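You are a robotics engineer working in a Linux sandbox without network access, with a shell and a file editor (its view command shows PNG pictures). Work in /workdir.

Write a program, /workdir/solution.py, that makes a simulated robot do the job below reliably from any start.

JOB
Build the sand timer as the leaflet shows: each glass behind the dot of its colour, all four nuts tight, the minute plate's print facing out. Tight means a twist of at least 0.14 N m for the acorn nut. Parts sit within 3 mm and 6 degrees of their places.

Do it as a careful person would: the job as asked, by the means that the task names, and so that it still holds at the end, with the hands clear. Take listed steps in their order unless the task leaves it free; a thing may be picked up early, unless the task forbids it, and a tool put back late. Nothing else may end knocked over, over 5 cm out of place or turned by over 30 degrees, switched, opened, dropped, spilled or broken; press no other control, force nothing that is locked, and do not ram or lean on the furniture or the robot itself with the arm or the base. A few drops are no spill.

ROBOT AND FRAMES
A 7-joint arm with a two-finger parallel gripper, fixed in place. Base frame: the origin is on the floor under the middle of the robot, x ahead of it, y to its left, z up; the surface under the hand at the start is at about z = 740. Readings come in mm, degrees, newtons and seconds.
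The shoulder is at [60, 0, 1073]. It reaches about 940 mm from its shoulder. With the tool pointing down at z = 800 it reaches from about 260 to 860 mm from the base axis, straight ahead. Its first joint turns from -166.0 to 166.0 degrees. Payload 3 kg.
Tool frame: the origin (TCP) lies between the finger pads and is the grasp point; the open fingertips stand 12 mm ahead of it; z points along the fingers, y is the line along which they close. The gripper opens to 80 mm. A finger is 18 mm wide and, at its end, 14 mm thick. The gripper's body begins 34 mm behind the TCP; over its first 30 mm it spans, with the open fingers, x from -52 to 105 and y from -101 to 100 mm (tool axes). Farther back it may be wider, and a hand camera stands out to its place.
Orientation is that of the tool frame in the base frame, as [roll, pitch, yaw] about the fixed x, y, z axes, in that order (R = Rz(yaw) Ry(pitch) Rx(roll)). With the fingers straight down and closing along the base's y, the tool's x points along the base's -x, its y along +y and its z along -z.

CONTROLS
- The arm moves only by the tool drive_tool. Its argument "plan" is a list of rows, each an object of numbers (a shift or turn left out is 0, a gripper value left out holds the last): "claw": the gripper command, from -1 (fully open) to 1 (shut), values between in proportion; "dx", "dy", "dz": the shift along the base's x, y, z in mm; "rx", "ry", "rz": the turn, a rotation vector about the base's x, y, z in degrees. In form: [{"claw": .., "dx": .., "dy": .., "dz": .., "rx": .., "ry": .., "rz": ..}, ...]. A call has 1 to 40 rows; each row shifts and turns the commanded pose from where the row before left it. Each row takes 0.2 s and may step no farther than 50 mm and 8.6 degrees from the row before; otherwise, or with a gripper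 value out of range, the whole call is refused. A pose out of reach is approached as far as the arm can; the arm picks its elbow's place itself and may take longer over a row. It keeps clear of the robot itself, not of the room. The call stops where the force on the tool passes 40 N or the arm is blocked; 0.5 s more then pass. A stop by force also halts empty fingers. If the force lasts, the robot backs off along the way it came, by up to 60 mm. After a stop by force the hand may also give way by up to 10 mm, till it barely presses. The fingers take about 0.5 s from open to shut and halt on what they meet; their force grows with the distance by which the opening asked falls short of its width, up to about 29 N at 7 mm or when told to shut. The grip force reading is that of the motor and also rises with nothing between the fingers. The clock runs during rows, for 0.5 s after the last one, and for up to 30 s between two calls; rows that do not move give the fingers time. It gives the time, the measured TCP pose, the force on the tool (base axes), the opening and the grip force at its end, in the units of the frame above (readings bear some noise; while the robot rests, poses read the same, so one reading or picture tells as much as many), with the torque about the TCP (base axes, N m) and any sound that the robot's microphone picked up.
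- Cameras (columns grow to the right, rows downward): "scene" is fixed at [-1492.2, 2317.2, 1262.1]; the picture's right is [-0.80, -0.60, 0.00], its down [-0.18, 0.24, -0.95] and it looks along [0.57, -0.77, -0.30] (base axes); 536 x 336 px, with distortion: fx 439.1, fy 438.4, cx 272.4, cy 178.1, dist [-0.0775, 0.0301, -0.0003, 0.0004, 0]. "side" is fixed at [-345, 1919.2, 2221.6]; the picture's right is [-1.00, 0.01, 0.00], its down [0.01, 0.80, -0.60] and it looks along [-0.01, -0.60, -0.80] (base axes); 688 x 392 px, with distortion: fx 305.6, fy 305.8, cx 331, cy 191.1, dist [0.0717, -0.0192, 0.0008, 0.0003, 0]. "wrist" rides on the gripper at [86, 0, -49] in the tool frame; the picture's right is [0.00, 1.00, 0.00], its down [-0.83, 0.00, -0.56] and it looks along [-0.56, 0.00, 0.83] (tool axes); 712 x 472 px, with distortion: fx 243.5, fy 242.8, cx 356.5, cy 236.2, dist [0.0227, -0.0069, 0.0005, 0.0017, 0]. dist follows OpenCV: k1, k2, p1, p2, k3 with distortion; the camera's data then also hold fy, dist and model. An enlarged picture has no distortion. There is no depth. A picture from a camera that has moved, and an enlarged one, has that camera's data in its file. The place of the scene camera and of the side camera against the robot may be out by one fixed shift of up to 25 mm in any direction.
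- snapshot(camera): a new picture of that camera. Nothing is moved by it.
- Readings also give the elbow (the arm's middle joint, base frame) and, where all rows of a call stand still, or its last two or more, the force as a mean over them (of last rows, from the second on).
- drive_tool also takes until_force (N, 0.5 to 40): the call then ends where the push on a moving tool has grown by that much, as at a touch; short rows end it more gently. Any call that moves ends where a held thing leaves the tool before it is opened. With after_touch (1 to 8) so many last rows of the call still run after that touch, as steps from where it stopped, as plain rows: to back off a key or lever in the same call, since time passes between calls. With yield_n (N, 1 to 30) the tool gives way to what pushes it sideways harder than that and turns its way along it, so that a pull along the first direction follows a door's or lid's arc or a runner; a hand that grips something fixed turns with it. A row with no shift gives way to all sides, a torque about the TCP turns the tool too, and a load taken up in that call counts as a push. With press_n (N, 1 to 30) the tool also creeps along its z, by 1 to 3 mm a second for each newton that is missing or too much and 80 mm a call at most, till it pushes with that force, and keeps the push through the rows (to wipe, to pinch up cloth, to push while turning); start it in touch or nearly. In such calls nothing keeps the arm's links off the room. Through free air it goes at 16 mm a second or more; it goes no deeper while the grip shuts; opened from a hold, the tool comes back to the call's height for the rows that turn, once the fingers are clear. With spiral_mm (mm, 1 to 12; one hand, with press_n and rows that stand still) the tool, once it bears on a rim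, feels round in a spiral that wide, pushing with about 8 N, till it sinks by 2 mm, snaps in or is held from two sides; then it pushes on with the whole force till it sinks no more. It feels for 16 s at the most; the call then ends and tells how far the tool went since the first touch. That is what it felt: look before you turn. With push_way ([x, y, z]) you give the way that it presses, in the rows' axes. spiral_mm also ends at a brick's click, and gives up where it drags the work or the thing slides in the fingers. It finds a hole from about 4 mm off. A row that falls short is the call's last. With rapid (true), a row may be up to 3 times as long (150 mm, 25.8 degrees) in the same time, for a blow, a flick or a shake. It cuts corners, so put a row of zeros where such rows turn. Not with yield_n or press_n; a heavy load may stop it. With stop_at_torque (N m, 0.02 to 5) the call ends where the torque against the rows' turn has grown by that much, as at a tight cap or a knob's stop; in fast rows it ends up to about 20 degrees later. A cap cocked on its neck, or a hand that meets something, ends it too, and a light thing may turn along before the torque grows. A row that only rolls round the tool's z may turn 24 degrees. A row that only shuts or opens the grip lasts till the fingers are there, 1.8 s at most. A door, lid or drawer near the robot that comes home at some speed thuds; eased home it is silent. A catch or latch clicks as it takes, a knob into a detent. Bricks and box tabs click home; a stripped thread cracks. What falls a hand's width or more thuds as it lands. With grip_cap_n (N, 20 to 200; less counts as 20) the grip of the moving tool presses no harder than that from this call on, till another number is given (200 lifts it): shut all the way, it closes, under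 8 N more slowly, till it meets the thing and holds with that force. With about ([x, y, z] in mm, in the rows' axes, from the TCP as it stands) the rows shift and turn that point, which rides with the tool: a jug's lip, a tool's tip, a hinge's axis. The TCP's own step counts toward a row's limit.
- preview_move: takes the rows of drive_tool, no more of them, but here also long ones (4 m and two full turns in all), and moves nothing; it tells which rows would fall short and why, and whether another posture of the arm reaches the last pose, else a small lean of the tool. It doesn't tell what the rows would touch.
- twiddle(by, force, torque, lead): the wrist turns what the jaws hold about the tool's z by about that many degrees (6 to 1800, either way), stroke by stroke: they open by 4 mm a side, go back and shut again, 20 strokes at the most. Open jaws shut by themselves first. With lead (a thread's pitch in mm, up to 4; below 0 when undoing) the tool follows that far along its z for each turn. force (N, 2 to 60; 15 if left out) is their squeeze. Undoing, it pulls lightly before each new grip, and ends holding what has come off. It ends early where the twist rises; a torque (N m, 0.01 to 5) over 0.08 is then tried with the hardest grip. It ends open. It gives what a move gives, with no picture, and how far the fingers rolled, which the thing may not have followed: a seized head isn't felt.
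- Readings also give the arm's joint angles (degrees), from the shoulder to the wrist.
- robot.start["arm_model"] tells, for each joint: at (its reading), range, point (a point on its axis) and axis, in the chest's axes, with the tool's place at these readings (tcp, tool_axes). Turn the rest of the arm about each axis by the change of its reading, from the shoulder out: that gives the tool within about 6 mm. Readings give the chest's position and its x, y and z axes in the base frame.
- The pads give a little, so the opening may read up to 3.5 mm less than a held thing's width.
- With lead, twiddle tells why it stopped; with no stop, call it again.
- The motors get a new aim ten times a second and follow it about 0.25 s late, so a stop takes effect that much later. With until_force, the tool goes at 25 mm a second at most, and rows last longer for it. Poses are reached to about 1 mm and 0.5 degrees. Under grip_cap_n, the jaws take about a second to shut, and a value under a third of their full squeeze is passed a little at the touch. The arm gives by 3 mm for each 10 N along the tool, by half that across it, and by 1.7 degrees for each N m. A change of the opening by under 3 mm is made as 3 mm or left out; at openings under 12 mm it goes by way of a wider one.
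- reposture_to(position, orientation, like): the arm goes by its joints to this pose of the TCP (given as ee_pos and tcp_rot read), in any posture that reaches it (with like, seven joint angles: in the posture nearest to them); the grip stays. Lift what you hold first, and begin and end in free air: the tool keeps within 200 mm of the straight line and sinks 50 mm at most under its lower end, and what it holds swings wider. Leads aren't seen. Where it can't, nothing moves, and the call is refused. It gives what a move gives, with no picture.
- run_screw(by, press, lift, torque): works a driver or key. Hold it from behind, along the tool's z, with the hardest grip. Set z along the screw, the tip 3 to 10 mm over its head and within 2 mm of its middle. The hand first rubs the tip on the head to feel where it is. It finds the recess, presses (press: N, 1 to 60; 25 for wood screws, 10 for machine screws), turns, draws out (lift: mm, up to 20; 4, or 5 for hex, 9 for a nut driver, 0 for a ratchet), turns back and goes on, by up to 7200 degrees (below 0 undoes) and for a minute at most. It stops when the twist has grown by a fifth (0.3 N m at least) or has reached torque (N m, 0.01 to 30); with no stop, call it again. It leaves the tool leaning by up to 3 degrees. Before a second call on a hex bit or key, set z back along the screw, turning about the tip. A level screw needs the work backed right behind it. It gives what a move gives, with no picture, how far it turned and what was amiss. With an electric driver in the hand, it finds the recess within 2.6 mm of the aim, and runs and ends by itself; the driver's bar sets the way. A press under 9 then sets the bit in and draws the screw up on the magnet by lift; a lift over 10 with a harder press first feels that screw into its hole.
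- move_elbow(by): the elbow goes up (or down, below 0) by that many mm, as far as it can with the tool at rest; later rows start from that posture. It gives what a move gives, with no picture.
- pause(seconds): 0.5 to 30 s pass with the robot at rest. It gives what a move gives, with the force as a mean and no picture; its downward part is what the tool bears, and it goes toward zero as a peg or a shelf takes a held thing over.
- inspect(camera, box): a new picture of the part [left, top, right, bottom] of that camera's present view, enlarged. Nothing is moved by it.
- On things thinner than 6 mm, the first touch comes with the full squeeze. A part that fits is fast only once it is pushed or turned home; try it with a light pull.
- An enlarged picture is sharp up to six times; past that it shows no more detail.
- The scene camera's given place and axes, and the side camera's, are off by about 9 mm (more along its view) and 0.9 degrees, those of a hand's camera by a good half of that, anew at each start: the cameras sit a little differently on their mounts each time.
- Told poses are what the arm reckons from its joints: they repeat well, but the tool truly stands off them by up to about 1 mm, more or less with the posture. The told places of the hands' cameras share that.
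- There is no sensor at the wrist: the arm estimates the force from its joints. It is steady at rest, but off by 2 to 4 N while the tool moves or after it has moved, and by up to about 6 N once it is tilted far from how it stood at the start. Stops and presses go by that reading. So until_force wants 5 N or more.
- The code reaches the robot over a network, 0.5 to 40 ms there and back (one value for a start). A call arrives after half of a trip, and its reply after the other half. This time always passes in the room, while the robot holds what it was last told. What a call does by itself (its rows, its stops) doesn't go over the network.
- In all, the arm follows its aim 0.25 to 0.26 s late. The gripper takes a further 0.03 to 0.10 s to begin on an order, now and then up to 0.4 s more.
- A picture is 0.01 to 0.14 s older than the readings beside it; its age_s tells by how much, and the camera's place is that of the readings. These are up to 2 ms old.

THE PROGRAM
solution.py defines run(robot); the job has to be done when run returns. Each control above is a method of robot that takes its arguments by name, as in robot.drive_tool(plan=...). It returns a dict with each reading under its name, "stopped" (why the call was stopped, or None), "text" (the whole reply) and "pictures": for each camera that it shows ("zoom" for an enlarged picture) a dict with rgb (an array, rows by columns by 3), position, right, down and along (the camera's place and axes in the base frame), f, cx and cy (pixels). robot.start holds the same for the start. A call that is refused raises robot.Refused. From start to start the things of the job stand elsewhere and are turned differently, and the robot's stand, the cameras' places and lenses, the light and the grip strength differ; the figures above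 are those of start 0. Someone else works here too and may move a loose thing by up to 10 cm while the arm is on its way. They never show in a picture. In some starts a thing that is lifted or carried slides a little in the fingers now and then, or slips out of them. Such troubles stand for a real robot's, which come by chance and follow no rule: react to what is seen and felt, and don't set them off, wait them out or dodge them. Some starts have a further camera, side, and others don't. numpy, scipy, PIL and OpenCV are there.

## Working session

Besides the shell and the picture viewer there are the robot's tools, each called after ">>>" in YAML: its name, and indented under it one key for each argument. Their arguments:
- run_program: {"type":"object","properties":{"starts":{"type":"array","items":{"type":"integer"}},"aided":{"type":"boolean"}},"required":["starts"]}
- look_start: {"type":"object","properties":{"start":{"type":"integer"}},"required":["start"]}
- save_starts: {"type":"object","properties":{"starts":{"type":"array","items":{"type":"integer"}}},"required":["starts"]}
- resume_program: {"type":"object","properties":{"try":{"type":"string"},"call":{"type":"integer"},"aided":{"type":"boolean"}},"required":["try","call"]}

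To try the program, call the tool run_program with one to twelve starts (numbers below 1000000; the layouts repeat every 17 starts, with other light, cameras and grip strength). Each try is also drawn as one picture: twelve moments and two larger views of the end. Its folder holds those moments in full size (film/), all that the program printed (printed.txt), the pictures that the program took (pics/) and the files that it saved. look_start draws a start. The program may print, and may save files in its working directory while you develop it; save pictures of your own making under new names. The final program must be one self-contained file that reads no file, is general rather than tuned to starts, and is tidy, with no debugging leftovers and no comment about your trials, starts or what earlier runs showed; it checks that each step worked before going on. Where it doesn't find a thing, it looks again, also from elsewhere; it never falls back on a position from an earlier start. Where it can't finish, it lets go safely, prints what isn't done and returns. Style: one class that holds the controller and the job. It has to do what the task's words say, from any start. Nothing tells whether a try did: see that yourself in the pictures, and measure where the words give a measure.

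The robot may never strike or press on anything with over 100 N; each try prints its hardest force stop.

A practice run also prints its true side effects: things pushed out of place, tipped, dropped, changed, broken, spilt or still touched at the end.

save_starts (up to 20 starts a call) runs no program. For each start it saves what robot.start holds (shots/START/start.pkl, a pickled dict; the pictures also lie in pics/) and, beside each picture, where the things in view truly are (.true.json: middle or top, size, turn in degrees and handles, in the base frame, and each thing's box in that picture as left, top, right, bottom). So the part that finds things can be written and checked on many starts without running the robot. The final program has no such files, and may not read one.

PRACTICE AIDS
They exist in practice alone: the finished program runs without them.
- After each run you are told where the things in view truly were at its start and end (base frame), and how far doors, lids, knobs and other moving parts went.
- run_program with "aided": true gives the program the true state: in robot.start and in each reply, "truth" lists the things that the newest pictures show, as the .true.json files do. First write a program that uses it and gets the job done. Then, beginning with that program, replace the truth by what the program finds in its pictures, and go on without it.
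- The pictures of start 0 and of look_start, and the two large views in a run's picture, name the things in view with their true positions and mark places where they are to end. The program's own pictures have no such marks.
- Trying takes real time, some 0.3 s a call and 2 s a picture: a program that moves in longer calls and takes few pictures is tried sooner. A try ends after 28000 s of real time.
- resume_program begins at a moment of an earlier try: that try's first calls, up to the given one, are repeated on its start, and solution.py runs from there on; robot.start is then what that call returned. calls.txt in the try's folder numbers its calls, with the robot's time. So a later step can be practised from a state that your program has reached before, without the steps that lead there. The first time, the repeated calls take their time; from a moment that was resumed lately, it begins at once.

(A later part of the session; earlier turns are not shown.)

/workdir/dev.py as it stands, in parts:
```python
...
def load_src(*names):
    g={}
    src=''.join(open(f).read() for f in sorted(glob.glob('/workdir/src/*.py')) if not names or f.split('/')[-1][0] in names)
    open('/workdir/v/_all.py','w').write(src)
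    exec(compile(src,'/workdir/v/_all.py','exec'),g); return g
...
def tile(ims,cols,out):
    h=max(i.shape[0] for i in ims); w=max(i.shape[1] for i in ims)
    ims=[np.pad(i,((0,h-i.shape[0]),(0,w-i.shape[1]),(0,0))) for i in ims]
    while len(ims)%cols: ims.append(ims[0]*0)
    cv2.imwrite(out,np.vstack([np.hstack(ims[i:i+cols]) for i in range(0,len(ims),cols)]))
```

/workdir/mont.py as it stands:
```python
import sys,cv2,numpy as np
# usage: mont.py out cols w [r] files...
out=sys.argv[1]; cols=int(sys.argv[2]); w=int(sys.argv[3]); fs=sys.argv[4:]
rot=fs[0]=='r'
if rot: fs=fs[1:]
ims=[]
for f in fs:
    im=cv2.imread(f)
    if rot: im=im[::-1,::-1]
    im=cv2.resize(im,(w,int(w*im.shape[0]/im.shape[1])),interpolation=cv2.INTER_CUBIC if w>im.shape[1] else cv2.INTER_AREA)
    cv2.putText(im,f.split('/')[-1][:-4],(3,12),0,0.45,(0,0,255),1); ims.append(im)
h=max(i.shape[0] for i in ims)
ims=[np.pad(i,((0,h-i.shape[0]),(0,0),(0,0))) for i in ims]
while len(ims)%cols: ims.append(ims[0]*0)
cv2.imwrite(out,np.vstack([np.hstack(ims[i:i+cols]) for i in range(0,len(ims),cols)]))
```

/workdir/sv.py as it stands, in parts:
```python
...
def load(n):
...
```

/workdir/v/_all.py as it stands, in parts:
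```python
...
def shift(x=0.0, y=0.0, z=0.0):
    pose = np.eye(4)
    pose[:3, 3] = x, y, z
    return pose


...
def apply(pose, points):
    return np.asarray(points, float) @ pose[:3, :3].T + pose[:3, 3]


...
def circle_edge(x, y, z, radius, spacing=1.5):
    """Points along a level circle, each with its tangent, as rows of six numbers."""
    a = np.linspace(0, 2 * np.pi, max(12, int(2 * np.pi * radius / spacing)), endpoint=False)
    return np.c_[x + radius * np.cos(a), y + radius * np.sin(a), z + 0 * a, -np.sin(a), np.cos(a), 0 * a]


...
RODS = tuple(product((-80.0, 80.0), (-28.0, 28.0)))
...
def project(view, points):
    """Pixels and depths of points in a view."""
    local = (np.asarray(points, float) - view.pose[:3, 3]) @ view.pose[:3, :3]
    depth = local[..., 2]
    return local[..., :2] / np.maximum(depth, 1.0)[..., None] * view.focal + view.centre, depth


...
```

>>> run_program:
  starts: [102,103,105,110]
  aided: true

```text
start 102: the program ran to its end; ended at 1459 s after 673 calls; force stops 0; side effects: timer plate is still touched; picture: runs/018_start102/film.png
truly, at the start (base frame, mm): timer base middle [591.0, -55.0, 808.0], turned 169.0 degrees; cork seat middle [575.0, 134.0, 750.0], turned 60.0 degrees; blue sand glass middle [705.0, 300.0, 793.0], turned 90.0 degrees; steel cap middle [423.0, 133.0, 753.0], turned -48.0 degrees; cork seat middle [870.0, 317.0, 750.0], turned 102.0 degrees; yellow sand glass middle [660.0, 74.0, 787.0], turned 147.0 degrees; steel cap middle [517.0, 261.0, 753.0], turned -25.0 degrees; cork seat middle [791.0, 324.0, 750.0], turned 147.0 degrees; red sand glass middle [705.0, 370.0, 793.0], turned 90.0 degrees; steel cap middle [498.0, 352.0, 753.0], turned -31.0 degrees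; spindle middle [752.0, -256.0, 796.0], turned 86.0 degrees; spindle middle [748.0, -316.0, 796.0], turned 86.0 degrees; spindle middle [744.0, -376.0, 796.0], turned 86.0 degrees; spindle middle [740.0, -436.0, 796.0], turned 86.0 degrees; timer top middle [470.0, -298.0, 746.0], turned 94.0 degrees; minute plate middle [750.0, 11.0, 761.0], turned -104.0 degrees
truly, at the end (base frame, mm): timer base middle [570.0, -56.0, 808.0], turned 167.0 degrees; cork seat middle [523.0, -57.0, 764.0], turned -64.0 degrees; blue sand glass middle [612.0, -78.0, 807.0], turned 12.0 degrees; steel cap middle [523.0, -57.0, 856.0], turned -111.0 degrees; cork seat middle [568.0, -68.0, 764.0], turned -18.0 degrees; yellow sand glass middle [567.0, -68.0, 807.0], turned 128.0 degrees; steel cap middle [612.0, -78.0, 856.0], turned -88.0 degrees; cork seat middle [612.0, -78.0, 764.0], turned 152.0 degrees; red sand glass middle [523.0, -57.0, 807.0], turned 17.0 degrees; steel cap middle [568.0, -68.0, 856.0], turned -75.0 degrees; spindle middle [484.0, -76.0, 810.0], turned 106.0 degrees; spindle middle [652.0, -58.0, 810.0], turned 108.0 degrees; spindle middle [639.0, -113.0, 810.0], turned 57.0 degrees; spindle middle [497.0, -21.0, 810.0], turned 50.0 degrees; timer top middle [568.0, -67.0, 864.0], turned -13.0 degrees; minute plate middle [608.0, -3.0, 1022.0], turned -103.0 degrees
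Trouble: the nut can no longer go in this way
Trouble: there is no room to set the plate down
Trouble: there is no room to set the plate down
Trouble: there is no room to set the plate down
Trouble: there is no room to set the plate down
done 18/19 sim 1458 real 3239 cpu 94

start 103: the program ran to its end; ended at 1709 s after 521 calls; force stops 3, the hardest at 40 N; side effects: none; picture: runs/018_start103/film.png
truly, at the start (base frame, mm): timer base middle [646.0, 38.0, 808.0], turned -99.0 degrees; cork seat middle [446.0, 65.0, 750.0], turned -165.0 degrees; blue sand glass middle [687.0, 285.0, 793.0], turned 75.0 degrees; steel cap middle [534.0, 192.0, 753.0], turned -13.0 degrees; cork seat middle [458.0, 445.0, 750.0], turned 51.0 degrees; yellow sand glass middle [668.0, 217.0, 793.0], turned 75.0 degrees; steel cap middle [698.0, 462.0, 753.0], turned -86.0 degrees; cork seat middle [501.0, 258.0, 750.0], turned -62.0 degrees; red sand glass middle [705.0, 352.0, 793.0], turned 75.0 degrees; steel cap middle [826.0, 343.0, 753.0], turned -173.0 degrees; spindle middle [747.0, -237.0, 796.0], turned 87.0 degrees; spindle middle [744.0, -297.0, 796.0], turned 87.0 degrees; spindle middle [740.0, -356.0, 796.0], turned 87.0 degrees; spindle middle [737.0, -416.0, 796.0], turned 87.0 degrees; timer top middle [650.0, -353.0, 764.0], turned 90.0 degrees; minute plate middle [763.0, 71.0, 761.0], turned -86.0 degrees
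truly, at the end (base frame, mm): timer base middle [624.0, 25.0, 808.0], turned -105.0 degrees; cork seat middle [647.0, 66.0, 764.0], turned -1.0 degrees; blue sand glass middle [647.0, 65.0, 807.0], turned 70.0 degrees; steel cap middle [635.0, 21.0, 856.0], turned -48.0 degrees; cork seat middle [635.0, 21.0, 764.0], turned 34.0 degrees; yellow sand glass middle [635.0, 21.0, 807.0], turned 70.0 degrees; steel cap middle [647.0, 65.0, 856.0], turned -111.0 degrees; cork seat middle [623.0, -22.0, 764.0], turned -78.0 degrees; red sand glass middle [623.0, -22.0, 807.0], turned 70.0 degrees; steel cap middle [623.0, -22.0, 856.0], turned 51.0 degrees; spindle middle [629.0, 106.0, 810.0], turned 138.0 degrees; spindle middle [588.0, -48.0, 810.0], turned 105.0 degrees; spindle middle [683.0, 92.0, 810.0], turned 118.0 degrees; spindle middle [641.0, -62.0, 810.0], turned 159.0 degrees; timer top middle [635.0, 22.0, 864.0], turned 75.0 degrees; minute plate middle [763.0, 71.0, 761.0], turned -86.0 degrees
Trouble: a nut does not come tight
Trouble: a nut does not come tight
Trouble: a nut does not come tight
Trouble: a nut does not come tight
Trouble: a nut does not come tight
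done 14/19 sim 1709 real 3979 cpu 59

start 105: the program ran to its end; ended at 1798 s after 591 calls; force stops 0; side effects: none; picture: runs/018_start105/film.png
truly, at the start (base frame, mm): timer base middle [519.0, 35.0, 808.0], turned -15.0 degrees; cork seat middle [634.0, 388.0, 750.0], turned 111.0 degrees; blue sand glass middle [752.0, 327.0, 793.0], turned 88.0 degrees; steel cap middle [567.0, 282.0, 753.0], turned 61.0 degrees; cork seat middle [442.0, 184.0, 750.0], turned 61.0 degrees; yellow sand glass middle [750.0, 257.0, 793.0], turned 88.0 degrees; cork seat middle [512.0, 264.0, 750.0], turned 122.0 degrees; red sand glass middle [754.0, 397.0, 793.0], turned 88.0 degrees; steel cap middle [628.0, 195.0, 753.0], turned -142.0 degrees; spindle middle [791.0, -101.0, 796.0], turned 90.0 degrees; spindle middle [791.0, -161.0, 796.0], turned 90.0 degrees; spindle middle [790.0, -221.0, 796.0], turned 90.0 degrees; spindle middle [790.0, -281.0, 796.0], turned 90.0 degrees; timer top middle [713.0, -190.0, 764.0], turned -90.0 degrees; minute plate middle [759.0, 82.0, 761.0], turned -102.0 degrees; acorn nut middle [614.0, -189.0, 750.0], turned -63.0 degrees
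truly, at the end (base frame, mm): timer base middle [483.0, 26.0, 808.0], turned -18.0 degrees; cork seat middle [530.0, 23.0, 764.0], turned 152.0 degrees; blue sand glass middle [443.0, 52.0, 807.0], turned 11.0 degrees; steel cap middle [443.0, 52.0, 856.0], turned -7.0 degrees; cork seat middle [443.0, 52.0, 764.0], turned -59.0 degrees; yellow sand glass middle [486.0, 37.0, 807.0], turned 41.0 degrees; steel cap middle [486.0, 37.0, 856.0], turned 60.0 degrees; cork seat middle [486.0, 37.0, 764.0], turned 35.0 degrees; red sand glass middle [529.0, 23.0, 807.0], turned 10.0 degrees; steel cap middle [530.0, 23.0, 856.0], turned 161.0 degrees; spindle middle [420.0, 89.0, 810.0], turned 129.0 degrees; spindle middle [571.0, 39.0, 810.0], turned 114.0 degrees; spindle middle [402.0, 37.0, 810.0], turned 113.0 degrees; spindle middle [554.0, -14.0, 810.0], turned 164.0 degrees; timer top middle [487.0, 38.0, 864.0], turned 161.0 degrees; minute plate middle [759.0, 82.0, 761.0], turned -102.0 degrees
Trouble: the seat is not where it was
Trouble: a nut does not come tight
Trouble: a nut does not come tight
Trouble: a nut does not come tight
Trouble: the base is not where it was
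done 15/19 sim 1798 real 4282 cpu 76

start 110: the program ran to its end; ended at 2497 s after 538 calls; force stops 0; side effects: none; picture: runs/018_start110/film.png
truly, at the start (base frame, mm): timer base middle [605.0, 2.0, 808.0], turned -81.0 degrees; cork seat middle [613.0, 169.0, 750.0], turned 146.0 degrees; blue sand glass middle [783.0, 325.0, 793.0], turned 89.0 degrees; steel cap middle [496.0, 342.0, 753.0], turned -21.0 degrees; cork seat middle [759.0, 51.0, 750.0], turned -26.0 degrees; yellow sand glass middle [783.0, 255.0, 793.0], turned 89.0 degrees; steel cap middle [399.0, 317.0, 753.0], turned 25.0 degrees; cork seat middle [452.0, -68.0, 750.0], turned 112.0 degrees; red sand glass middle [600.0, 486.0, 787.0], turned -178.0 degrees; steel cap middle [710.0, 162.0, 753.0], turned -126.0 degrees; spindle middle [719.0, -221.0, 796.0], turned 108.0 degrees; spindle middle [737.0, -278.0, 796.0], turned 108.0 degrees; spindle middle [756.0, -335.0, 796.0], turned 108.0 degrees; spindle middle [775.0, -392.0, 796.0], turned 108.0 degrees; timer top middle [702.0, -418.0, 760.0], turned -72.0 degrees; minute plate middle [747.0, -60.0, 761.0], turned -86.0 degrees
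truly, at the end (base frame, mm): timer base middle [615.0, -12.0, 808.0], turned -86.0 degrees; cork seat middle [624.0, 34.0, 764.0], turned 19.0 degrees; blue sand glass middle [624.0, 34.0, 807.0], turned 122.0 degrees; steel cap middle [624.0, 34.0, 856.0], turned -30.0 degrees; cork seat middle [630.0, -56.0, 764.0], turned 48.0 degrees; yellow sand glass middle [627.0, -11.0, 807.0], turned 83.0 degrees; steel cap middle [627.0, -11.0, 856.0], turned -22.0 degrees; cork seat middle [627.0, -11.0, 764.0], turned 167.0 degrees; red sand glass middle [630.0, -57.0, 807.0], turned 176.0 degrees; steel cap middle [630.0, -57.0, 856.0], turned -142.0 degrees; spindle middle [649.0, 70.0, 810.0], turned 117.0 degrees; spindle middle [606.0, -92.0, 810.0], turned 123.0 degrees; spindle middle [594.0, 66.0, 810.0], turned 165.0 degrees; spindle middle [660.0, -88.0, 810.0], turned 103.0 degrees; timer top middle [627.0, -12.0, 864.0], turned -86.0 degrees; minute plate middle [747.0, -60.0, 761.0], turned -86.0 degrees
Trouble: a nut does not come tight
Trouble: a nut does not come tight
Trouble: a nut does not come tight
Trouble: a nut does not come tight
Trouble: a nut does not come tight
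done 14/19 sim 2497 real 6225 cpu 60
```

```bash
cd /workdir && python summ.py runs/018_start* | cut -c1-420
```

```text
== runs/018_start102
 g0.0
62 STOCK True base [589.6 -66.6 739.9] 169.3 corr [-4.   2.   7.1  0.4  0.7 -0.3] leaflet True
62 seat t10 0. m-9 s.99 s.00 g29.1 |IN b.92 h.98(-0.3,0.2,-0.1,0.3) b.86 h.98(0.2,-0.2,-0.1,0.1) F-5.1 b.86 check 0.88 [-0.1  0.3 -0.4] True
87 seat t10 0. m-12 s.99 s.98 g28.5 |IN b.97 h.96(-0.7,0.1,3.8,0.0) b.82 h.98(0.3,-0.1,-0.1,0.1) F-6.8 b.83 check 0.90 [ 0.   0.2 -0.3] True
112 seat t30 0. m-19 s.97 s.98 g28.5 |DOWN h.99(0.0,-0.2,-0.1,0.3) F-6.1
131 seat t0 0. m-9 s.99 s.97 g29.0 |IN b.98 h.99(0.5,0.3,-0.5,0.2) b.95 h.99(0.5,-0.3,0.2,0.1) F-5. b.95 check 0.88 [ 0.7 -0.2 -0.2] True
156 glass t0 0. m-0 s.96 s.87 g18.9 |IN b.97 h.87(-0.2,0.2,8.1,-0.4) b.89 h.89(-0.3,0.2,0.1,-0.1) F-5.9 b.90 check 0.86 [-0.6 -0.5  0.5] True
181 glass t0 0. m-3 s.89 s.86 g18.9 |IN b.99 h.87(-0.1,0.1,-0.5,-0.6) b.99 h.82(0.1,0.5,0.3,0.2) F-5.2 b.99 check 0.80 [-0.9 -0.2  0.9] True
206 glass t0 0. m-3 s.95 s.89 g18.9 |IN b.96 h.86(-0.4,0.7,-0.4,-0.4) b.85 h.86(-0.1,-0.1,-0.2,0.1) F-5.4 b.87 check 0.84 [-0.7 -0.   0.5] True
231 cap t0 0. m-1 s.94 s.97 g25.8 |IN b.92 h.95(0.4,0.0,-0.7,0.2) b.86 h.96(0.5,-0.2,-0.0,0.0) F-5.7 b.86 check 0.98 [0.3 0.2 0.4] True
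256 cap t0 0. m-1 s.93 s.98 g26.1 |IN b.93 h.97(0.4,0.1,-0.5,0.2) b.91 h.98(-0.3,0.1,-0.3,0.1) F-6. b.92 check 0.99 [ 0.1 -0.4  0.5] True
281 cap t0 0. m-1 s.94 s.97 g25.9 |IN b.98 h.97(0.9,-0.1,-0.4,0.1) b.96 h.97(0.5,0.0,0.1,0.1) F-5.7 b.97 check 0.99 [0.1 0.1 0.4] True
306 spindle t0 0. m-2 s.92 s.87 g16.5 |IN b.97 h.86(0.3,-0.5,-0.1,0.7) b.96 h.85(0.3,-0.5,-0.1,0.1) F-5.4 b.94 check 0.70 [0.3 0.6 0.3] True
333 spindle t0 0. m-2 s.93 s.84 g16.5 |IN b.92 h.84(1.2,0.0,-0.2,0.7) b.92 h.87(0.1,-0.2,0.0,0.0) F-5.4 b.91 check 0.88 [0.2 0.  0.5] True
360 spindle t0 0. m-5 s.89 s.87 g16.5 |IN b.99 h.88(0.8,-0.2,-0.1,0.5) b.98 h.90(0.4,0.5,0.0,0.2) F-5.3 b.00 check 0.85 [0.7 0.2 0.3] True
387 spindle t-10  0. m-5 s.90 s.85 g16.3 |IN b.96 h.84(1.1,0.1,-0.9,0.5) b.94 h.87(0.8,-0.1,-0.4,0.3) F-5.6 b.98 check 0.90 [-0.   0.4  0.7] True
414 top t 0.1 -0.1 m-1 b.00 s.98 s.97 g49.4 |IN h.96(-0.5,0.0,6.1,0.2) h.95(-0.2,0.4,0.1,0.1) F-9.5 F-9. h.94(-0.3,-0.3,-0.1,-2.6) F-5.4 b.87 check 0.89 [ 0.  -0.   0.1] True
448 nut t0 0. m-1 s.90 s.91 g21.1 |IN b.92 h.89(-0.5,-0.1,0.1,0.1) r.71[-2.,,-2.1,,0.,] h.93(-0.3,0.0,0.1,0.2) F-5.2 T886.8 T884.0! T884.7! b.88 check 0.90 [ 0.1  0.1 -0.3] True
475 nut t0 0. m-1 s.94 s.94 g20.6 |IN b.82 h.89(-2.2,-0.0,1.1,0.1)
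489 TROUBLE the nut can no longer go in this way |DOWN h.92(0.7,-0.0,0.5,0.1) F-3.5
499 nut t0 0. m-1 s.93 s.90 g20.6 |IN b.84 h.88(-0.9,-0.2,-0.4,0.1) r.79[-1.7,-1.1,,0.,] h.92(-0.0,0.2,0.4,0.1) F-4.5 T887.2 T883.5! T883.3! b.90 check 0.91 [ 0.4 -0.1 -0.1] True
526 SHIFT TIMER [ 0. 30.] b.81 g49.4 b.78
537 nut_ t0 0. m-5 s.90 s.86 g21.1 |DOWN h.92(-0.2,-0.1,0.1,-0.2) F-3.9
556 nut_ t50 0. m-8 s.86 s.84 g21.3 |DOWN h.86(0.0,0.1,0.0,-0.0) F-4.7
575 nut t0 0. m-1 s.92 s.92 g21.1 |IN b.87 h.89(-0.6,-0.1,0.3,-0.0) r.82[-2.5,-2.1,,0.,] h.92(-0.2,0.1,-0.0,0.1) F-5. T888.2 T884.0! T884.2! b.76 check 0.91 [ 0.1 -0.3 -0.3] True
602 nut_ t0 0. m-25 s.83 s.90 g21.1 |DOWN h.90(-0.5,0.4,0.3,0.1) F-4.4
621 nut t0 0. m-1 s.94 s.91 g20.6 |IN b.90 h.90(-0.6,0.1,0.3,0.1) r.77[-1.6,-1.2,,0.,] h.93(-0.4,-0.1,0.2,0.2) F-4.1 T887.3 T885.6! T885.6! b.82 check 0.92 [ 0.1  0.2 -0.3] True
648 SHIFT TIMER [-15. -26.] b.75 g49.4 b.70
659 plate t 24.3 -13  m-17 s.89 s.98 g2.1 |DOWN h.68(-0.0,-0.3,0.1,-0.0)
670 TROUBLE there is no room to set the plate down |DOWN h.70(0.0,0.0,-0.0,-0.0)
671 TROUBLE there is no room to set the plate down |DOWN h.69(-0.0,-0.1,0.0,-0.0)
672 TROUBLE there is no room to set the plate down |DOWN h.67(-0.0,-0.0,0.0,-0.0)
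673 TROUBLE there is no room to set the plate down
== runs/018_start103
 g0.0
62 STOCK True base [658.2  35.5 739.9] -98.7 corr [ 3.   2.   4.6  0.1  0.1 -0.3] leaflet True
62 seat t0 0. m-9 s.99 s.99 g28.7 |IN b.97 h.98(-0.0,0.9,-0.6,0.3) b.95 h.96(0.1,-0.2,-0.1,0.1) F-5.1 b.94 check 0.89 [-0.2  0.2 -0.2] True
87 seat t10 0. m-9 s.99 s.00 g29.0 |IN b.96 h.97(0.1,0.8,-0.8,0.1) b.82 h.99(-0.6,0.6,-0.9,0.3) F-12.6 F-12.5 b.85 h.99(0.8,-0.7,1.1,-0.1) F-4.8 b.84 check 0.89 [ 0.1  0.5 -0.3] True
120 seat t10 0. m-10 s.99 s.00 g28.4 |IN b.95 h.98(0.3,0.1,-0.4,0.3) b.84 h.97(0.1,0.1,-0.1,-0.0) F-5.3 b.88 check 0.88 [ 0.2 -0.2 -0.3] True
145 glass t0 0. m-0 s.96 s.87 g18.8 |IN b.98 h.90(-0.3,0.1,-0.0,-0.5) b.96 h.86(-0.2,-0.5,0.1,0.0) F-5.4 b.95 check 0.85 [-0.2 -0.3  0.5] True
170 glass t0 0. m-3 s.94 s.83 g18.6 |IN b.98 h.87(-0.4,-0.2,-0.3,-0.5) b.99 h.81(0.0,-0.1,0.1,0.1) F-5.3 b.99 check 0.78 [-0.3 -0.9  0.8] True
195 glass t0 0. m-3 s.95 s.89 g18.6 |IN b.96 h.90(-0.3,0.2,-0.2,-0.6) b.88 h.86(-0.2,-0.3,0.2,0.2) F-5.5 b.91 check 0.83 [-0.6  0.   0.5] True
220 cap t0 0. m-1 s.91 s.98 g25.8 |IN b.97 h.97(0.9,0.6,-0.5,0.0) b.95 h.97(-0.3,-0.1,-0.2,0.0) F-5.8 b.96 check 0.97 [ 0.6 -0.   0.4] True
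245 cap t0 0. m-3 s.93 s.98 g25.5 |IN b.98 h.96(0.4,0.4,-0.0,0.1) b.99 h.98(0.1,0.2,0.0,0.1) F-5.3 b.99 check 0.99 [ 0.7 -0.2  0.2] True
270 cap t20 0. m-6 s.91 s.98 g25.5 |IN b.97 h.99(0.3,0.1,-0.3,-0.0) b.98 h.98(-0.0,0.3,-0.2,-0.0) F-5.6 b.98 check 0.99 [0.1 0.5 0. ] True
295 spindle t0 0. m-2 s.86 s.85 g16.2 |IN b.97 h.83(0.3,0.4,-0.2,0.6) b.95 h.85(0.3,-0.2,0.2,0.1) F-5.3 b.93 check 0.84 [ 0.1 -0.5  0.1] True
322 spindle t0 0. m-2 s.91 s.88 g16.5 |IN b.95 h.89(0.6,0.4,-0.0,0.7) b.96 h.87(-0.2,-0.0,0.2,0.1) F-4.7 b.98 check 0.50 [0.6 0.9 0.1] True
349 spindle t0 0. m-2 s.90 s.84 g16.8 |IN b.99 h.89(-0.0,1.1,0.2,0.6) b.99 h.87(0.1,-0.3,0.3,0.2) F-4.7 b.00 check 0.85 [0.1 0.8 0.3] True
376 spindle t-10  0. m-3 s.90 s.88 g16.2 |IN b.96 h.84(0.9,0.8,-0.8,0.5) b.98 h.85(-0.4,0.1,0.1,0.1) F-5.7 b.99 check 0.87 [-0.2  0.1  0.3] True
403 top t15  0.3 m-8 b.98 s.96 s.96 g49.3 |IN h.96(0.2,0.6,-0.2,-0.1) h.96(0.2,0.2,0.1,-0.0) F-14.2 F-14.2 h.96(-0.1,-0.4,-0.1,-0.0) F-6.1 b.88 check 0.87 [-0.  0.  0.] True
437 nut t0 0. m-1 s.91 s.90 g21.2 |IN b.89 h.87(-0.6,0.7,0.2,0.1) r.76[-2.3,-2.1,-0.,] h.89(-0.0,-0.1,0.5,0.0) F-4. T891.8 T891.8 T891.8 T891.8 T891.8 T891.8 T891.8
465 TROUBLE a nut does not come tight b.92 T886.9 T888.6 T888.6 T888.6 T888.6 T888.6 T888.6
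479 TROUBLE a nut does not come tight b.91 T887.4 T888.7 T888.7 T888.7 T888.7 T888.7 T888.7
493 TROUBLE a nut does not come tight b.91 T886.3 T886.8 T885.9 T885.5# T886.0 T886.9 T888.9
507 TROUBLE a nut does not come tight b.91 T887.0 T886.0 T885.7 T886.5 T886.9 T886.7 T885.8
521 TROUBLE a nut does not come tight
== runs/018_start105
 g0.0
62 STOCK True base [521.8  47.1 739.9] -15.1 corr [ 7.7 -3.7 -0.  -0.2 -0.6  0.1] leaflet True
62 seat t0 0. m-9 s.99 s.99 g28.9 |IN b.97 h.98(0.2,0.4,-0.8,0.2) b.95 h.99(0.4,-0.2,0.2,0.1) F-4.6 b.93 check 0.86 [ 0.1 -0.3 -0.1] True
87 seat t10 0. m-10 s.98 s.03
92 TROUBLE the seat is not where it was g0.0 b.96
130 STOCK True base [521.4  47.2 740.7] -15.2 corr [ 7.7 -3.7 -0.  -0.2 -0.6  0.1] leaflet True
130 seat t10 0. m-9 s.99 s.99 g28.6 |IN b.91 h.96(1.1,0.3,-0.0,0.2) b.84 h.96(-0.2,0.1,-0.1,0.2) F-5.4 b.85 check 0.88 [ 0.8  0.1 -0.2] True
155 seat t10 0. m-10 s.99 s.99 g28.9 |IN b.97 h.92(-0.1,-0.1,-0.7,0.2) b.77 h.93(0.1,0.2,0.1,0.1) F-6.9 b.84 check 0.87 [-0.1 -0.2 -0.4] True
180 glass t0 0. m-0 s.95 s.89 g18.7 |IN b.99 h.87(-0.9,0.2,-0.2,-0.5) b.99 h.85(-0.3,-0.2,0.0,-0.0) F-5.1 b.99 check 0.86 [-0.2 -0.8  0.4] True
205 glass t-10  0. m-2 s.94 s.87 g18.7 |IN b.97 h.90(-0.7,0.5,-0.0,-0.5) b.99 h.79(-0.1,0.3,0.0,0.1) F-5.8 b.99 check 0.77 [-0.8  0.4  0.3] True
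230 glass t0 0. m-3 s.92 s.87 g18.7 |IN b.96 h.87(-0.4,0.2,-0.2,-0.5) b.80 h.87(-0.5,0.1,0.1,0.1) F-5.8 b.82 check 0.90 [-0.4  0.1  0.4] True
255 cap t0 0. m-1 s.92 s.98 g26.0 |IN b.98 h.95(0.4,-0.2,-0.4,0.1) b.96 h.98(0.0,0.2,-0.3,0.0) F-6.6 b.94 check 0.97 [ 0.6 -0.8  0.2] True
280 cap t0 0. m-1 s.93 s.98 g25.7 |IN b.98 h.97(0.7,0.1,-0.9,0.3) b.99 h.97(0.1,-0.0,0.1,0.0) F-5.6 b.98 check 0.99 [ 0.1 -0.   0.4] True
305 cap t0 0. m-1 s.93 s.97 g25.7 |IN b.91 h.97(1.0,0.3,-0.3,0.0) b.85 h.97(0.3,-0.2,0.0,0.1) F-5.4 b.87 check 0.98 [0.3 0.  0.5] True
330 spindle t0 0. m-2 s.86 s.88 g16.9 |IN b.97 h.88(0.4,-0.6,0.2,0.6) b.98 h.88(0.0,0.0,-0.1,0.3) F-5.2 b.96 check 0.89 [-0.1  0.4  0.5] True
357 spindle t0 0. m-2 s.87 s.87 g16.9 |IN b.97 h.87(0.4,0.0,-0.1,0.7) b.96 h.86(-0.2,-0.0,-0.1,0.2) F-5. b.98 check 0.83 [ 0.6  0.8 -0.2] True
384 spindle t0 0. m-2 s.90 s.83 g16.9 |IN b.98 h.87(0.4,0.0,0.1,0.9) b.97 h.84(0.5,0.1,0.2,0.2) F-4.7 b.97 check 0.72 [0.4 1.  0.1] True
411 spindle t-10  0. m-3 s.92 s.88 g16.4 |IN b.00 h.85(0.5,-1.4,-0.0,1.3) b.98 h.87(0.5,0.1,0.2,0.4) F-39.2 F-35.8 F-34.9 b.98 h.86(0.6,0.3,-0.1,0.6) F-61.7 F-72.2 F-71.5 b.98 h.86(-0.1,0.9,0.1,-0.0) F-4.7 b.99 check 0.89 [0.1 0.4 0.7] True
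458 top t-0 -0.3 m-8 b.00 s.95 s.95 g49.4 |IN h.95(-0.1,0.4,0.3,0.1) h.97(0.1,-0.2,-0.1,-0.0) F-5.4 b.86 check 0.85 [-0.1 -0.   0.1] True
485 nut t0 0. m-1 s.92 s.88 g21.1 |IN b.91 h.87(-0.7,-0.2,-0.0,0.2) r.75[-1.1,-1.1,,0.,] h.88(-0.5,-0.2,-0.1,0.1) F-4.8 T888.5 T887.6! T888.3! b.86 check 0.88 [-0.2  0.5 -0.4] True
512 nut_ t-25  0. m-6 s.76 s.95 g21.3 |DOWN h.99(0.1,0.0,-0.0,0.0) F-5.3
531 nut t0 0. m-1 s.95 s.90 g21.3 |IN b.86 h.87(-0.3,-0.1,-0.1,-0.0) r.87[-1.9,-2.3,,0.,] h.87(-0.0,-0.0,-0.1,-0.1) F-5.3 T888.8 T888.8 T888.8 T888.8 T888.8 T888.8 T888.8
559 TROUBLE a nut does not come tight b.88 T885.4 T884.6 T883.0 T882.8 T882.8 T882.7 T883.0#
573 TROUBLE a nut does not come tight b.88 T885.3 T885.1 T882.8 T882.6# T883.2 T882.7 T883.2
587 TROUBLE a nut does not come tight b.39
591 TROUBLE the base is not where it was
== runs/018_start110
 g0.0
62 STOCK True base [617.9   3.9 740. ] -80.7 corr [-0.3 -3.6  6.7 -0.2  0.1 -0.2] leaflet True
62 seat t0 0. m-9 s.98 s.99 g28.5 |IN b.97 h.95(0.5,-0.1,-0.1,0.1) b.97 h.98(0.1,0.1,-0.2,0.0) F-5.2 b.95 check 0.86 [ 0.3  0.4 -0.2] True
87 seat t10 0. m-9 s.97 s.97 g28.3 |IN b.95 h.98(0.4,0.1,0.4,0.3) b.83 h.99(0.4,-0.1,-0.1,-0.0) F-12.2 F-12.1 b.83 h.98(-0.2,-0.3,0.1,0.1) F-5. b.84 check 0.86 [ 0.1  0.4 -0.4] True
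120 seat t10 0. m-11 s.97 s.96 g28.5 |IN b.96 h.99(0.5,0.9,0.2,-0.6) b.79 h.98(-0.2,-0.2,-0.6,-0.0) F-7. b.86 check 0.88 [-0.3 -0.2 -0.6] True
145 glass t0 0. m-0 s.95 s.84 g18.9 |IN b.98 h.92(-0.7,-0.9,0.3,-0.5) b.95 h.88(-0.0,0.1,0.3,0.1) F-5.4 b.96 check 0.88 [0.2 0.1 0.8] True
170 glass t-10  0. m-2 s.93 s.84 g18.9 |IN b.98 h.86(-1.0,-0.8,0.7,-0.5) b.99 h.77(0.5,0.0,0.3,0.1) F-5.1 b.00 check 0.81 [ 0.4 -0.8  0.4] True
195 glass t0 0. m-3 s.94 s.86 g18.9 |IN b.95 h.88(-0.9,0.5,0.5,-0.5) b.81 h.88(0.3,-0.2,0.3,0.1) F-4.9 b.85 check 0.86 [ 0.4 -1.   0.3] True
220 cap t0 0. m-1 s.94 s.98 g25.9 |IN b.97 h.95(0.2,-0.1,-0.2,-0.0) b.96 h.97(0.1,0.3,0.3,0.1) F-5.6 b.96 check 0.98 [0.9 0.4 0.4] True
245 cap t0 0. m-1 s.92 s.96 g25.6 |IN b.98 h.95(-0.2,-0.2,0.1,0.1) b.99 h.94(-0.3,0.1,0.2,0.0) F-5.6 b.99 check 0.99 [ 0.5 -0.1  0.2] True
270 cap t0 0. m-1 s.92 s.97 g25.9 |IN b.93 h.92(-0.3,0.1,0.1,0.1) b.87 h.94(-0.1,0.1,-0.1,0.0) F-6. b.87 check 0.95 [ 0.5 -0.3  0.4] True
295 spindle t0 0. m-2 s.92 s.90 g16.9 |IN b.98 h.86(0.1,0.2,0.0,0.6) b.98 h.87(0.0,-0.2,0.0,0.2) F-5.3 b.97 check 0.85 [-0.1 -0.2  0.3] True
322 spindle t0 0. m-2 s.91 s.87 g16.3 |IN b.98 h.85(0.7,-0.0,0.1,0.4) b.97 h.86(0.3,0.1,0.1,0.2) F-5.1 b.98 check 0.61 [ 0.3  1.  -0. ] True
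349 spindle t0 0. m-3 s.89 s.91 g16.9 |IN b.98 h.86(0.6,-0.7,0.7,1.1) b.98 h.85(-0.1,0.2,0.4,0.2) F-49.2 F-57.6 F-38. F-8.7 F-8.2 b.98 h.86(-2.7,0.8,0.1,-0.2) F-25. F-36.3 F-33.6 F-32. F-30.8 b.99 h.87(-1.2,-0.6,0.2,0.0) F-4.1 b.00 check 0.89 [-0.3  1.   0.1] True
400 spindle t-10  0. m-5 s.90 s.90 g16.3 |IN b.98 h.84(0.2,-0.7,-0.2,0.6) b.97 h.87(-0.0,-0.0,0.4,0.6) F-5.1 b.00 check 0.70 [ 1.1  0.  -0.1] True
427 top t 6.3 -0  m-8 b.00 s.95 s.96 g49.5 |IN h.96(0.2,-0.4,0.2,-0.1) h.98(0.1,0.2,0.1,-0.0) F-6.1 b.85 check 0.88 [-0.1  0.   0. ] True
454 nut t0 0. m-1 s.95 s.86 g21.0 |IN b.87 h.91(-1.5,0.1,1.5,0.2) r.70[-1.8,-0.5,,0.,] h.90(-0.2,0.4,-0.4,0.2) F-4.2 T888.2 T888.2 T888.2 T888.2 T888.2 T888.2 T888.2
482 TROUBLE a nut does not come tight b.87 T886.7 T885.7 T886.8 T885.6# T886.3 T886.6 T887.1
496 TROUBLE a nut does not come tight b.85 T886.9 T885.5 T886.2 T886.0 T886.4 T886.8 T887.2
510 TROUBLE a nut does not come tight b.90 T886.4 T886.9 T886.7 T886.8 T886.9 T886.9 T887.1
524 TROUBLE a nut does not come tight b.87 T887.0 T886.8 T887.1 T886.1 T886.7 T886.8 T886.7
538 TROUBLE a nut does not come tight
```

```bash
cd /workdir && python mont.py v/m.png 3 500 runs/018_start10[23]/o*rod.jpg runs/018_start105/o*rod.jpg runs/018_start110/o*rod.jpg; grep -A22 "INSTALL nut" runs/018_start103/log.txt | cut -c1-230 | head -40;  grep -A14 "INSTALL nut" runs/018_start110/log.txt | cut -c1-230 | head -40
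```

```text
 447  524.1 INSTALL nut at [ 80.  -28.  135.6] tilt [0.1 0. ] merit -1
 450  527.3   base score 0.89 d [-0.4 -0.6  0.3  0. ] TRUE-est [ 0.4  1.  -1.5] yaw -99.0 tilt 0
 451  527.3   held nut match 0.67 -> 0.87 d [-0.6  0.7  0.2  0.2  0.1  0. ] free 0.90 [-0.3  0.   0.3] TRUE-est [ 145.   109.2 -173.9] yaw -86.0 tilt 0
 453  528.7   rod 0.76 d [-2.3 -2.1 -0. ] TRUE-est [ 2.7  3.1 -1.5] yaw -99.0 tilt 0
 454  528.7   held nut match 0.73 -> 0.89 d [-0.  -0.1  0.5  0.1  0.   0. ] free 0.91 [-0.1 -0.   0.1] TRUE-est [ 144.8  110.4 -141. ] yaw -86.0 tilt 0
 455  530.1   pre-err [ 0.2 -0.1  0.   0.2 -0.1  0.1] F [1.6, 1.3, -3.1]
 457  533.0    drive_tool pos [615.2, -43.0, 890.5] F [0.2, 2.5, 0.5] gap 21.2 stopped in row 7: the force on the tool changed by as much as was aske []
 457  533.0   feel True short by [ 0.2  0.  -4. ] [ 0.2 -0.1  0.1] F [0.2, 2.5, 0.5]
 458  564.1    twiddle pos [614.4, -40.8, 891.8] F [1.4, 2.8, -0.6] gap 0.0 the grip shut on nothing ['fingers rolled: 360.0']
 459  566.1    twiddle pos [614.4, -40.8, 891.8] F [1.3, 2.8, -0.5] gap 0.0 the jaws are shut, and hold nothing ['fingers rolled: 0.0']
 460  568.2    twiddle pos [614.4, -40.8, 891.8] F [1.2, 2.8, -0.5] gap 0.0 the jaws are shut, and hold nothing ['fingers rolled: 0.0']
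 461  570.2    twiddle pos [614.4, -40.8, 891.8] F [1.2, 2.7, -0.5] gap 0.0 the jaws are shut, and hold nothing ['fingers rolled: 0.0']
 462  572.2    twiddle pos [614.4, -40.8, 891.8] F [1.2, 2.8, -0.6] gap 0.0 the jaws are shut, and hold nothing ['fingers rolled: 0.0']
 463  574.2    twiddle pos [614.4, -40.8, 891.8] F [1.2, 2.8, -0.6] gap 0.0 the jaws are shut, and hold nothing ['fingers rolled: 0.0']
 464  576.3    twiddle pos [614.4, -40.8, 891.8] F [1.2, 2.8, -0.6] gap 0.0 the jaws are shut, and hold nothing ['fingers rolled: 0.0']
 465  577.4 TROUBLE a nut does not come tight
 465  577.4 -- cpu 0.9
 469  581.9   base score 0.92 d [ 2.3  2.1 -0.1  0.1] TRUE-est [ 0.4  1.  -1.4] yaw -99.0 tilt 0
 471  585.0   feel False short by [-0.1  0.1  0.4] [ 0.1 -0.1  0. ] F [1.6, 1.9, -1.1]
 472  644.9    twiddle pos [618.0, -41.0, 886.9] F [2.6, 3.6, -1.0] gap 12.2  ['fingers rolled: 1080.0']
 473  685.7    twiddle pos [617.0, -41.2, 888.6] F [1.7, 2.2, 0.3] gap 0.0 the force on the tool passed its limit at 40 N (the readings are from  ['fingers rolled: 540.0']
 474  687.8    twiddle pos [616.9, -41.1, 888.6] F [1.5, 2.1, 0.2] gap 0.0 the jaws are shut, and hold nothing ['fingers rolled: 0.0']
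 475  689.8    twiddle pos [616.9, -41.1, 888.6] F [1.6, 2.1, 0.2] gap 0.0 the jaws are shut, and hold nothing ['fingers rolled: 0.0']
 464  555.7 INSTALL nut at [ 80.   28.  135.6] tilt [0.2 0. ] merit -1
 467  558.5   base score 0.87 d [-0.6 -0.7  0.3 -0.1] TRUE-est [ 0.4  0.2 -1.1] yaw -80.0 tilt 0
 468  558.5   held nut match 0.65 -> 0.91 d [-1.5  0.1  1.5  0.   0.2 -0. ] free 0.91 [-0.  0.  0.] TRUE-est [  87.4    9.5 -173.1] yaw -86.0 tilt 0
 470  559.8   rod 0.70 d [-1.8 -0.5  0. ] TRUE-est [ 2.1  0.7 -1.1] yaw -80.0 tilt 0
 471  559.8   held nut match 0.68 -> 0.90 d [-0.2  0.4 -0.4  0.1  0.2 -0. ] free 0.91 [ 0.  0. -0.] TRUE-est [  89.4   10.6 -141.5] yaw -86.0 tilt 0
 472  561.3   pre-err [-0.3  0.4 -0.2  0.2  0.   0.1] F [0.7, -0.7, -1.7]
 474  564.1    drive_tool pos [654.9, -72.6, 890.8] F [1.2, -0.5, 0.7] gap 21.0 stopped in row 7: the force on the tool changed by as much as was aske []
 474  564.1   feel True short by [-0.3 -0.2 -4.2] [0.2 0.  0.1] F [1.2, -0.5, 0.7]
 475  584.2    twiddle pos [654.0, -71.3, 888.2] F [0.6, -0.5, -0.2] gap 0.0 the grip shut on nothing ['fingers rolled: 180.0']
 476  586.2    twiddle pos [654.0, -71.3, 888.2] F [0.6, -0.6, -0.2] gap 0.0 the jaws are shut, and hold nothing ['fingers rolled: 0.0']
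 477  588.3    twiddle pos [654.0, -71.3, 888.2] F [0.6, -0.6, -0.2] gap 0.0 the jaws are shut, and hold nothing ['fingers rolled: 0.0']
 478  590.3    twiddle pos [654.0, -71.3, 888.2] F [0.6, -0.5, -0.1] gap 0.0 the jaws are shut, and hold nothing ['fingers rolled: 0.0']
 479  592.3    twiddle pos [654.0, -71.3, 888.2] F [0.6, -0.5, -0.2] gap 0.0 the jaws are shut, and hold nothing ['fingers rolled: 0.0']
 480  594.3    twiddle pos [654.0, -71.3, 888.2] F [0.6, -0.5, -0.1] gap 0.0 the jaws are shut, and hold nothing ['fingers rolled: 0.0']
 481  596.3    twiddle pos [654.0, -71.3, 888.2] F [0.6, -0.5, -0.1] gap 0.0 the jaws are shut, and hold nothing ['fingers rolled: 0.0']
```

View /workdir/v/m.png

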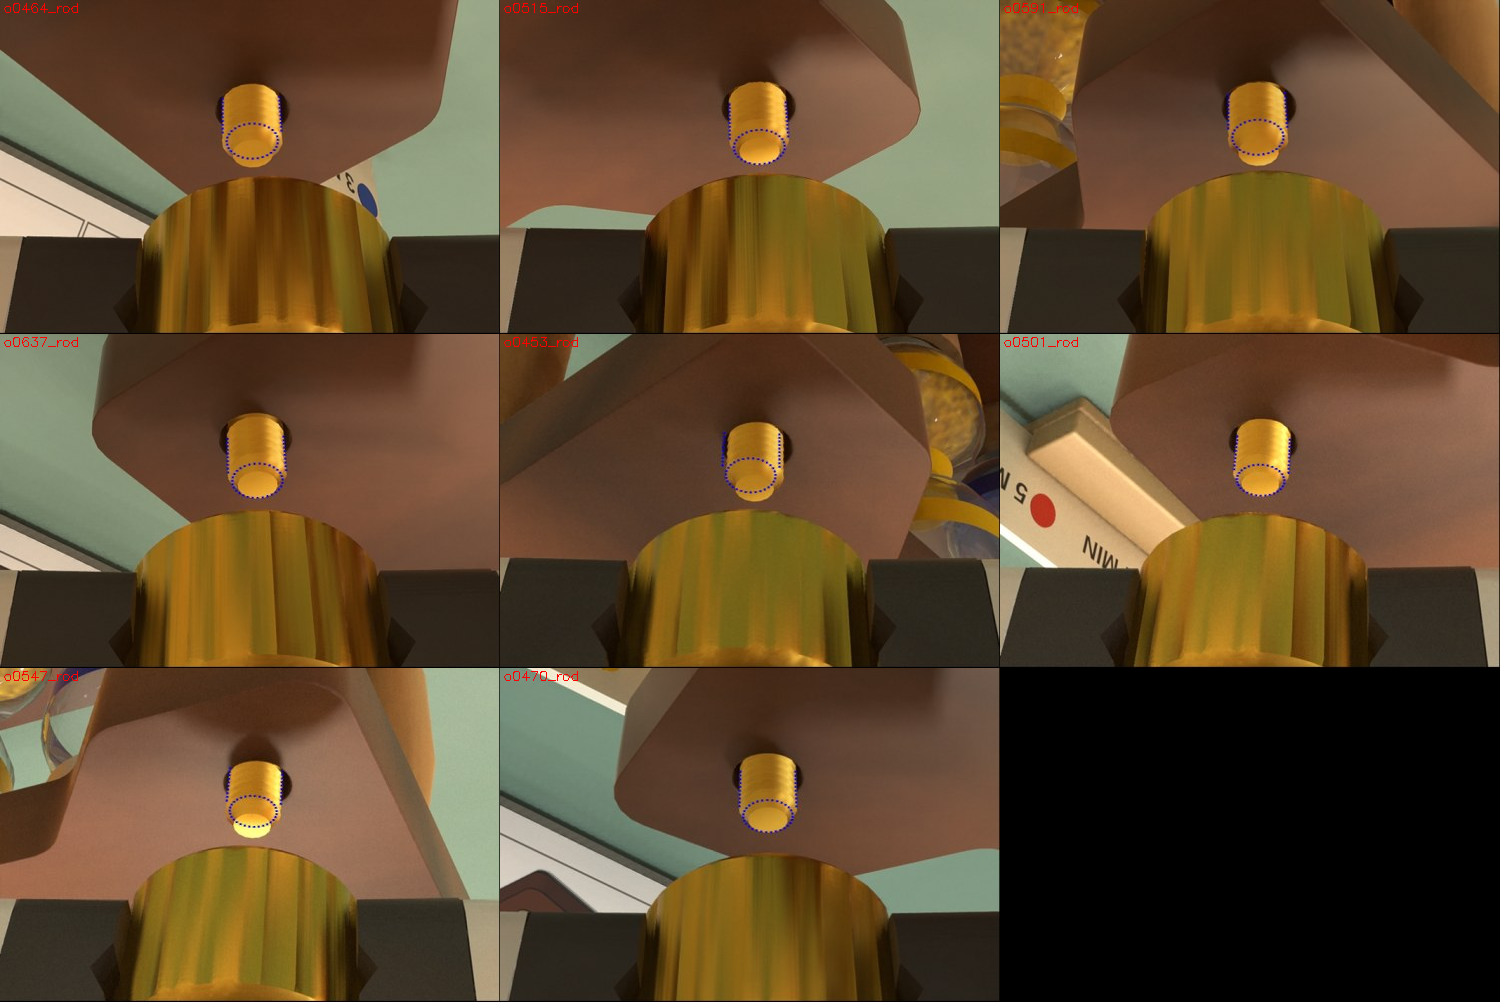

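```bash
cd /workdir && cat > t23.py <<'EOF'
from dev import *
import sys,re
globals().update(load_src())
ims=[]
for f in sorted(glob.glob('runs/018_start*/o*rod.jpg')):
    d=pickle.load(open(re.sub(r'o(\d+)_rod.jpg',r'v\1.pkl',f),'rb')); v=d['view']; base=d['base']
    rod=min((base@shift(x,y) for x,y in RODS),key=lambda r:np.linalg.norm(r[:2,3]-d['tool'][:2,3]))
    # centre the top's hole
    hole=lambda eye: circle_edge(0,0,130,3.8,.4)
    c=project(v,apply(rod,[0,0,134]))[0]; s=v.focal/project(v,apply(rod,[0,0,134]))[1]
    k=5; M=np.array([[k,0,250-k*c[0]],[0,k,250-k*c[1]]]); im=cv2.warpAffine(v.rgb[...,::-1].copy(),M,(500,500),flags=cv2.INTER_CUBIC)
    for z,r,col in ((130,3.8,(255,255,255)),(135,3,(255,0,0)),(137,2,(0,0,255))):
        for p in project(v,apply(rod,circle_edge(0,0,z,r,.4)[:,:3]))[0]:
            cv2.circle(im,tuple(np.round((p@M[:,:2]+M[:,2])*16).astype(int)),20,col,-1,cv2.LINE_AA,4)
    ims.append(im); print(f,s,v.rgb.shape)
tile(ims,4,'v/m.png')
EOF
python t23.py
```

```text
runs/018_start102/o0464_rod.jpg 14.008047814159534 (475, 712, 3)
runs/018_start102/o0515_rod.jpg 13.968319758578799 (475, 712, 3)
runs/018_start102/o0591_rod.jpg 14.002640318410677 (475, 712, 3)
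runs/018_start102/o0637_rod.jpg 13.89433309344024 (475, 712, 3)
runs/018_start103/o0453_rod.jpg 13.56230762013453 (475, 712, 3)
runs/018_start105/o0501_rod.jpg 13.103355223809618 (475, 712, 3)
runs/018_start105/o0547_rod.jpg 12.916046273759443 (475, 712, 3)
runs/018_start110/o0470_rod.jpg 13.65073047463122 (475, 712, 3)
```

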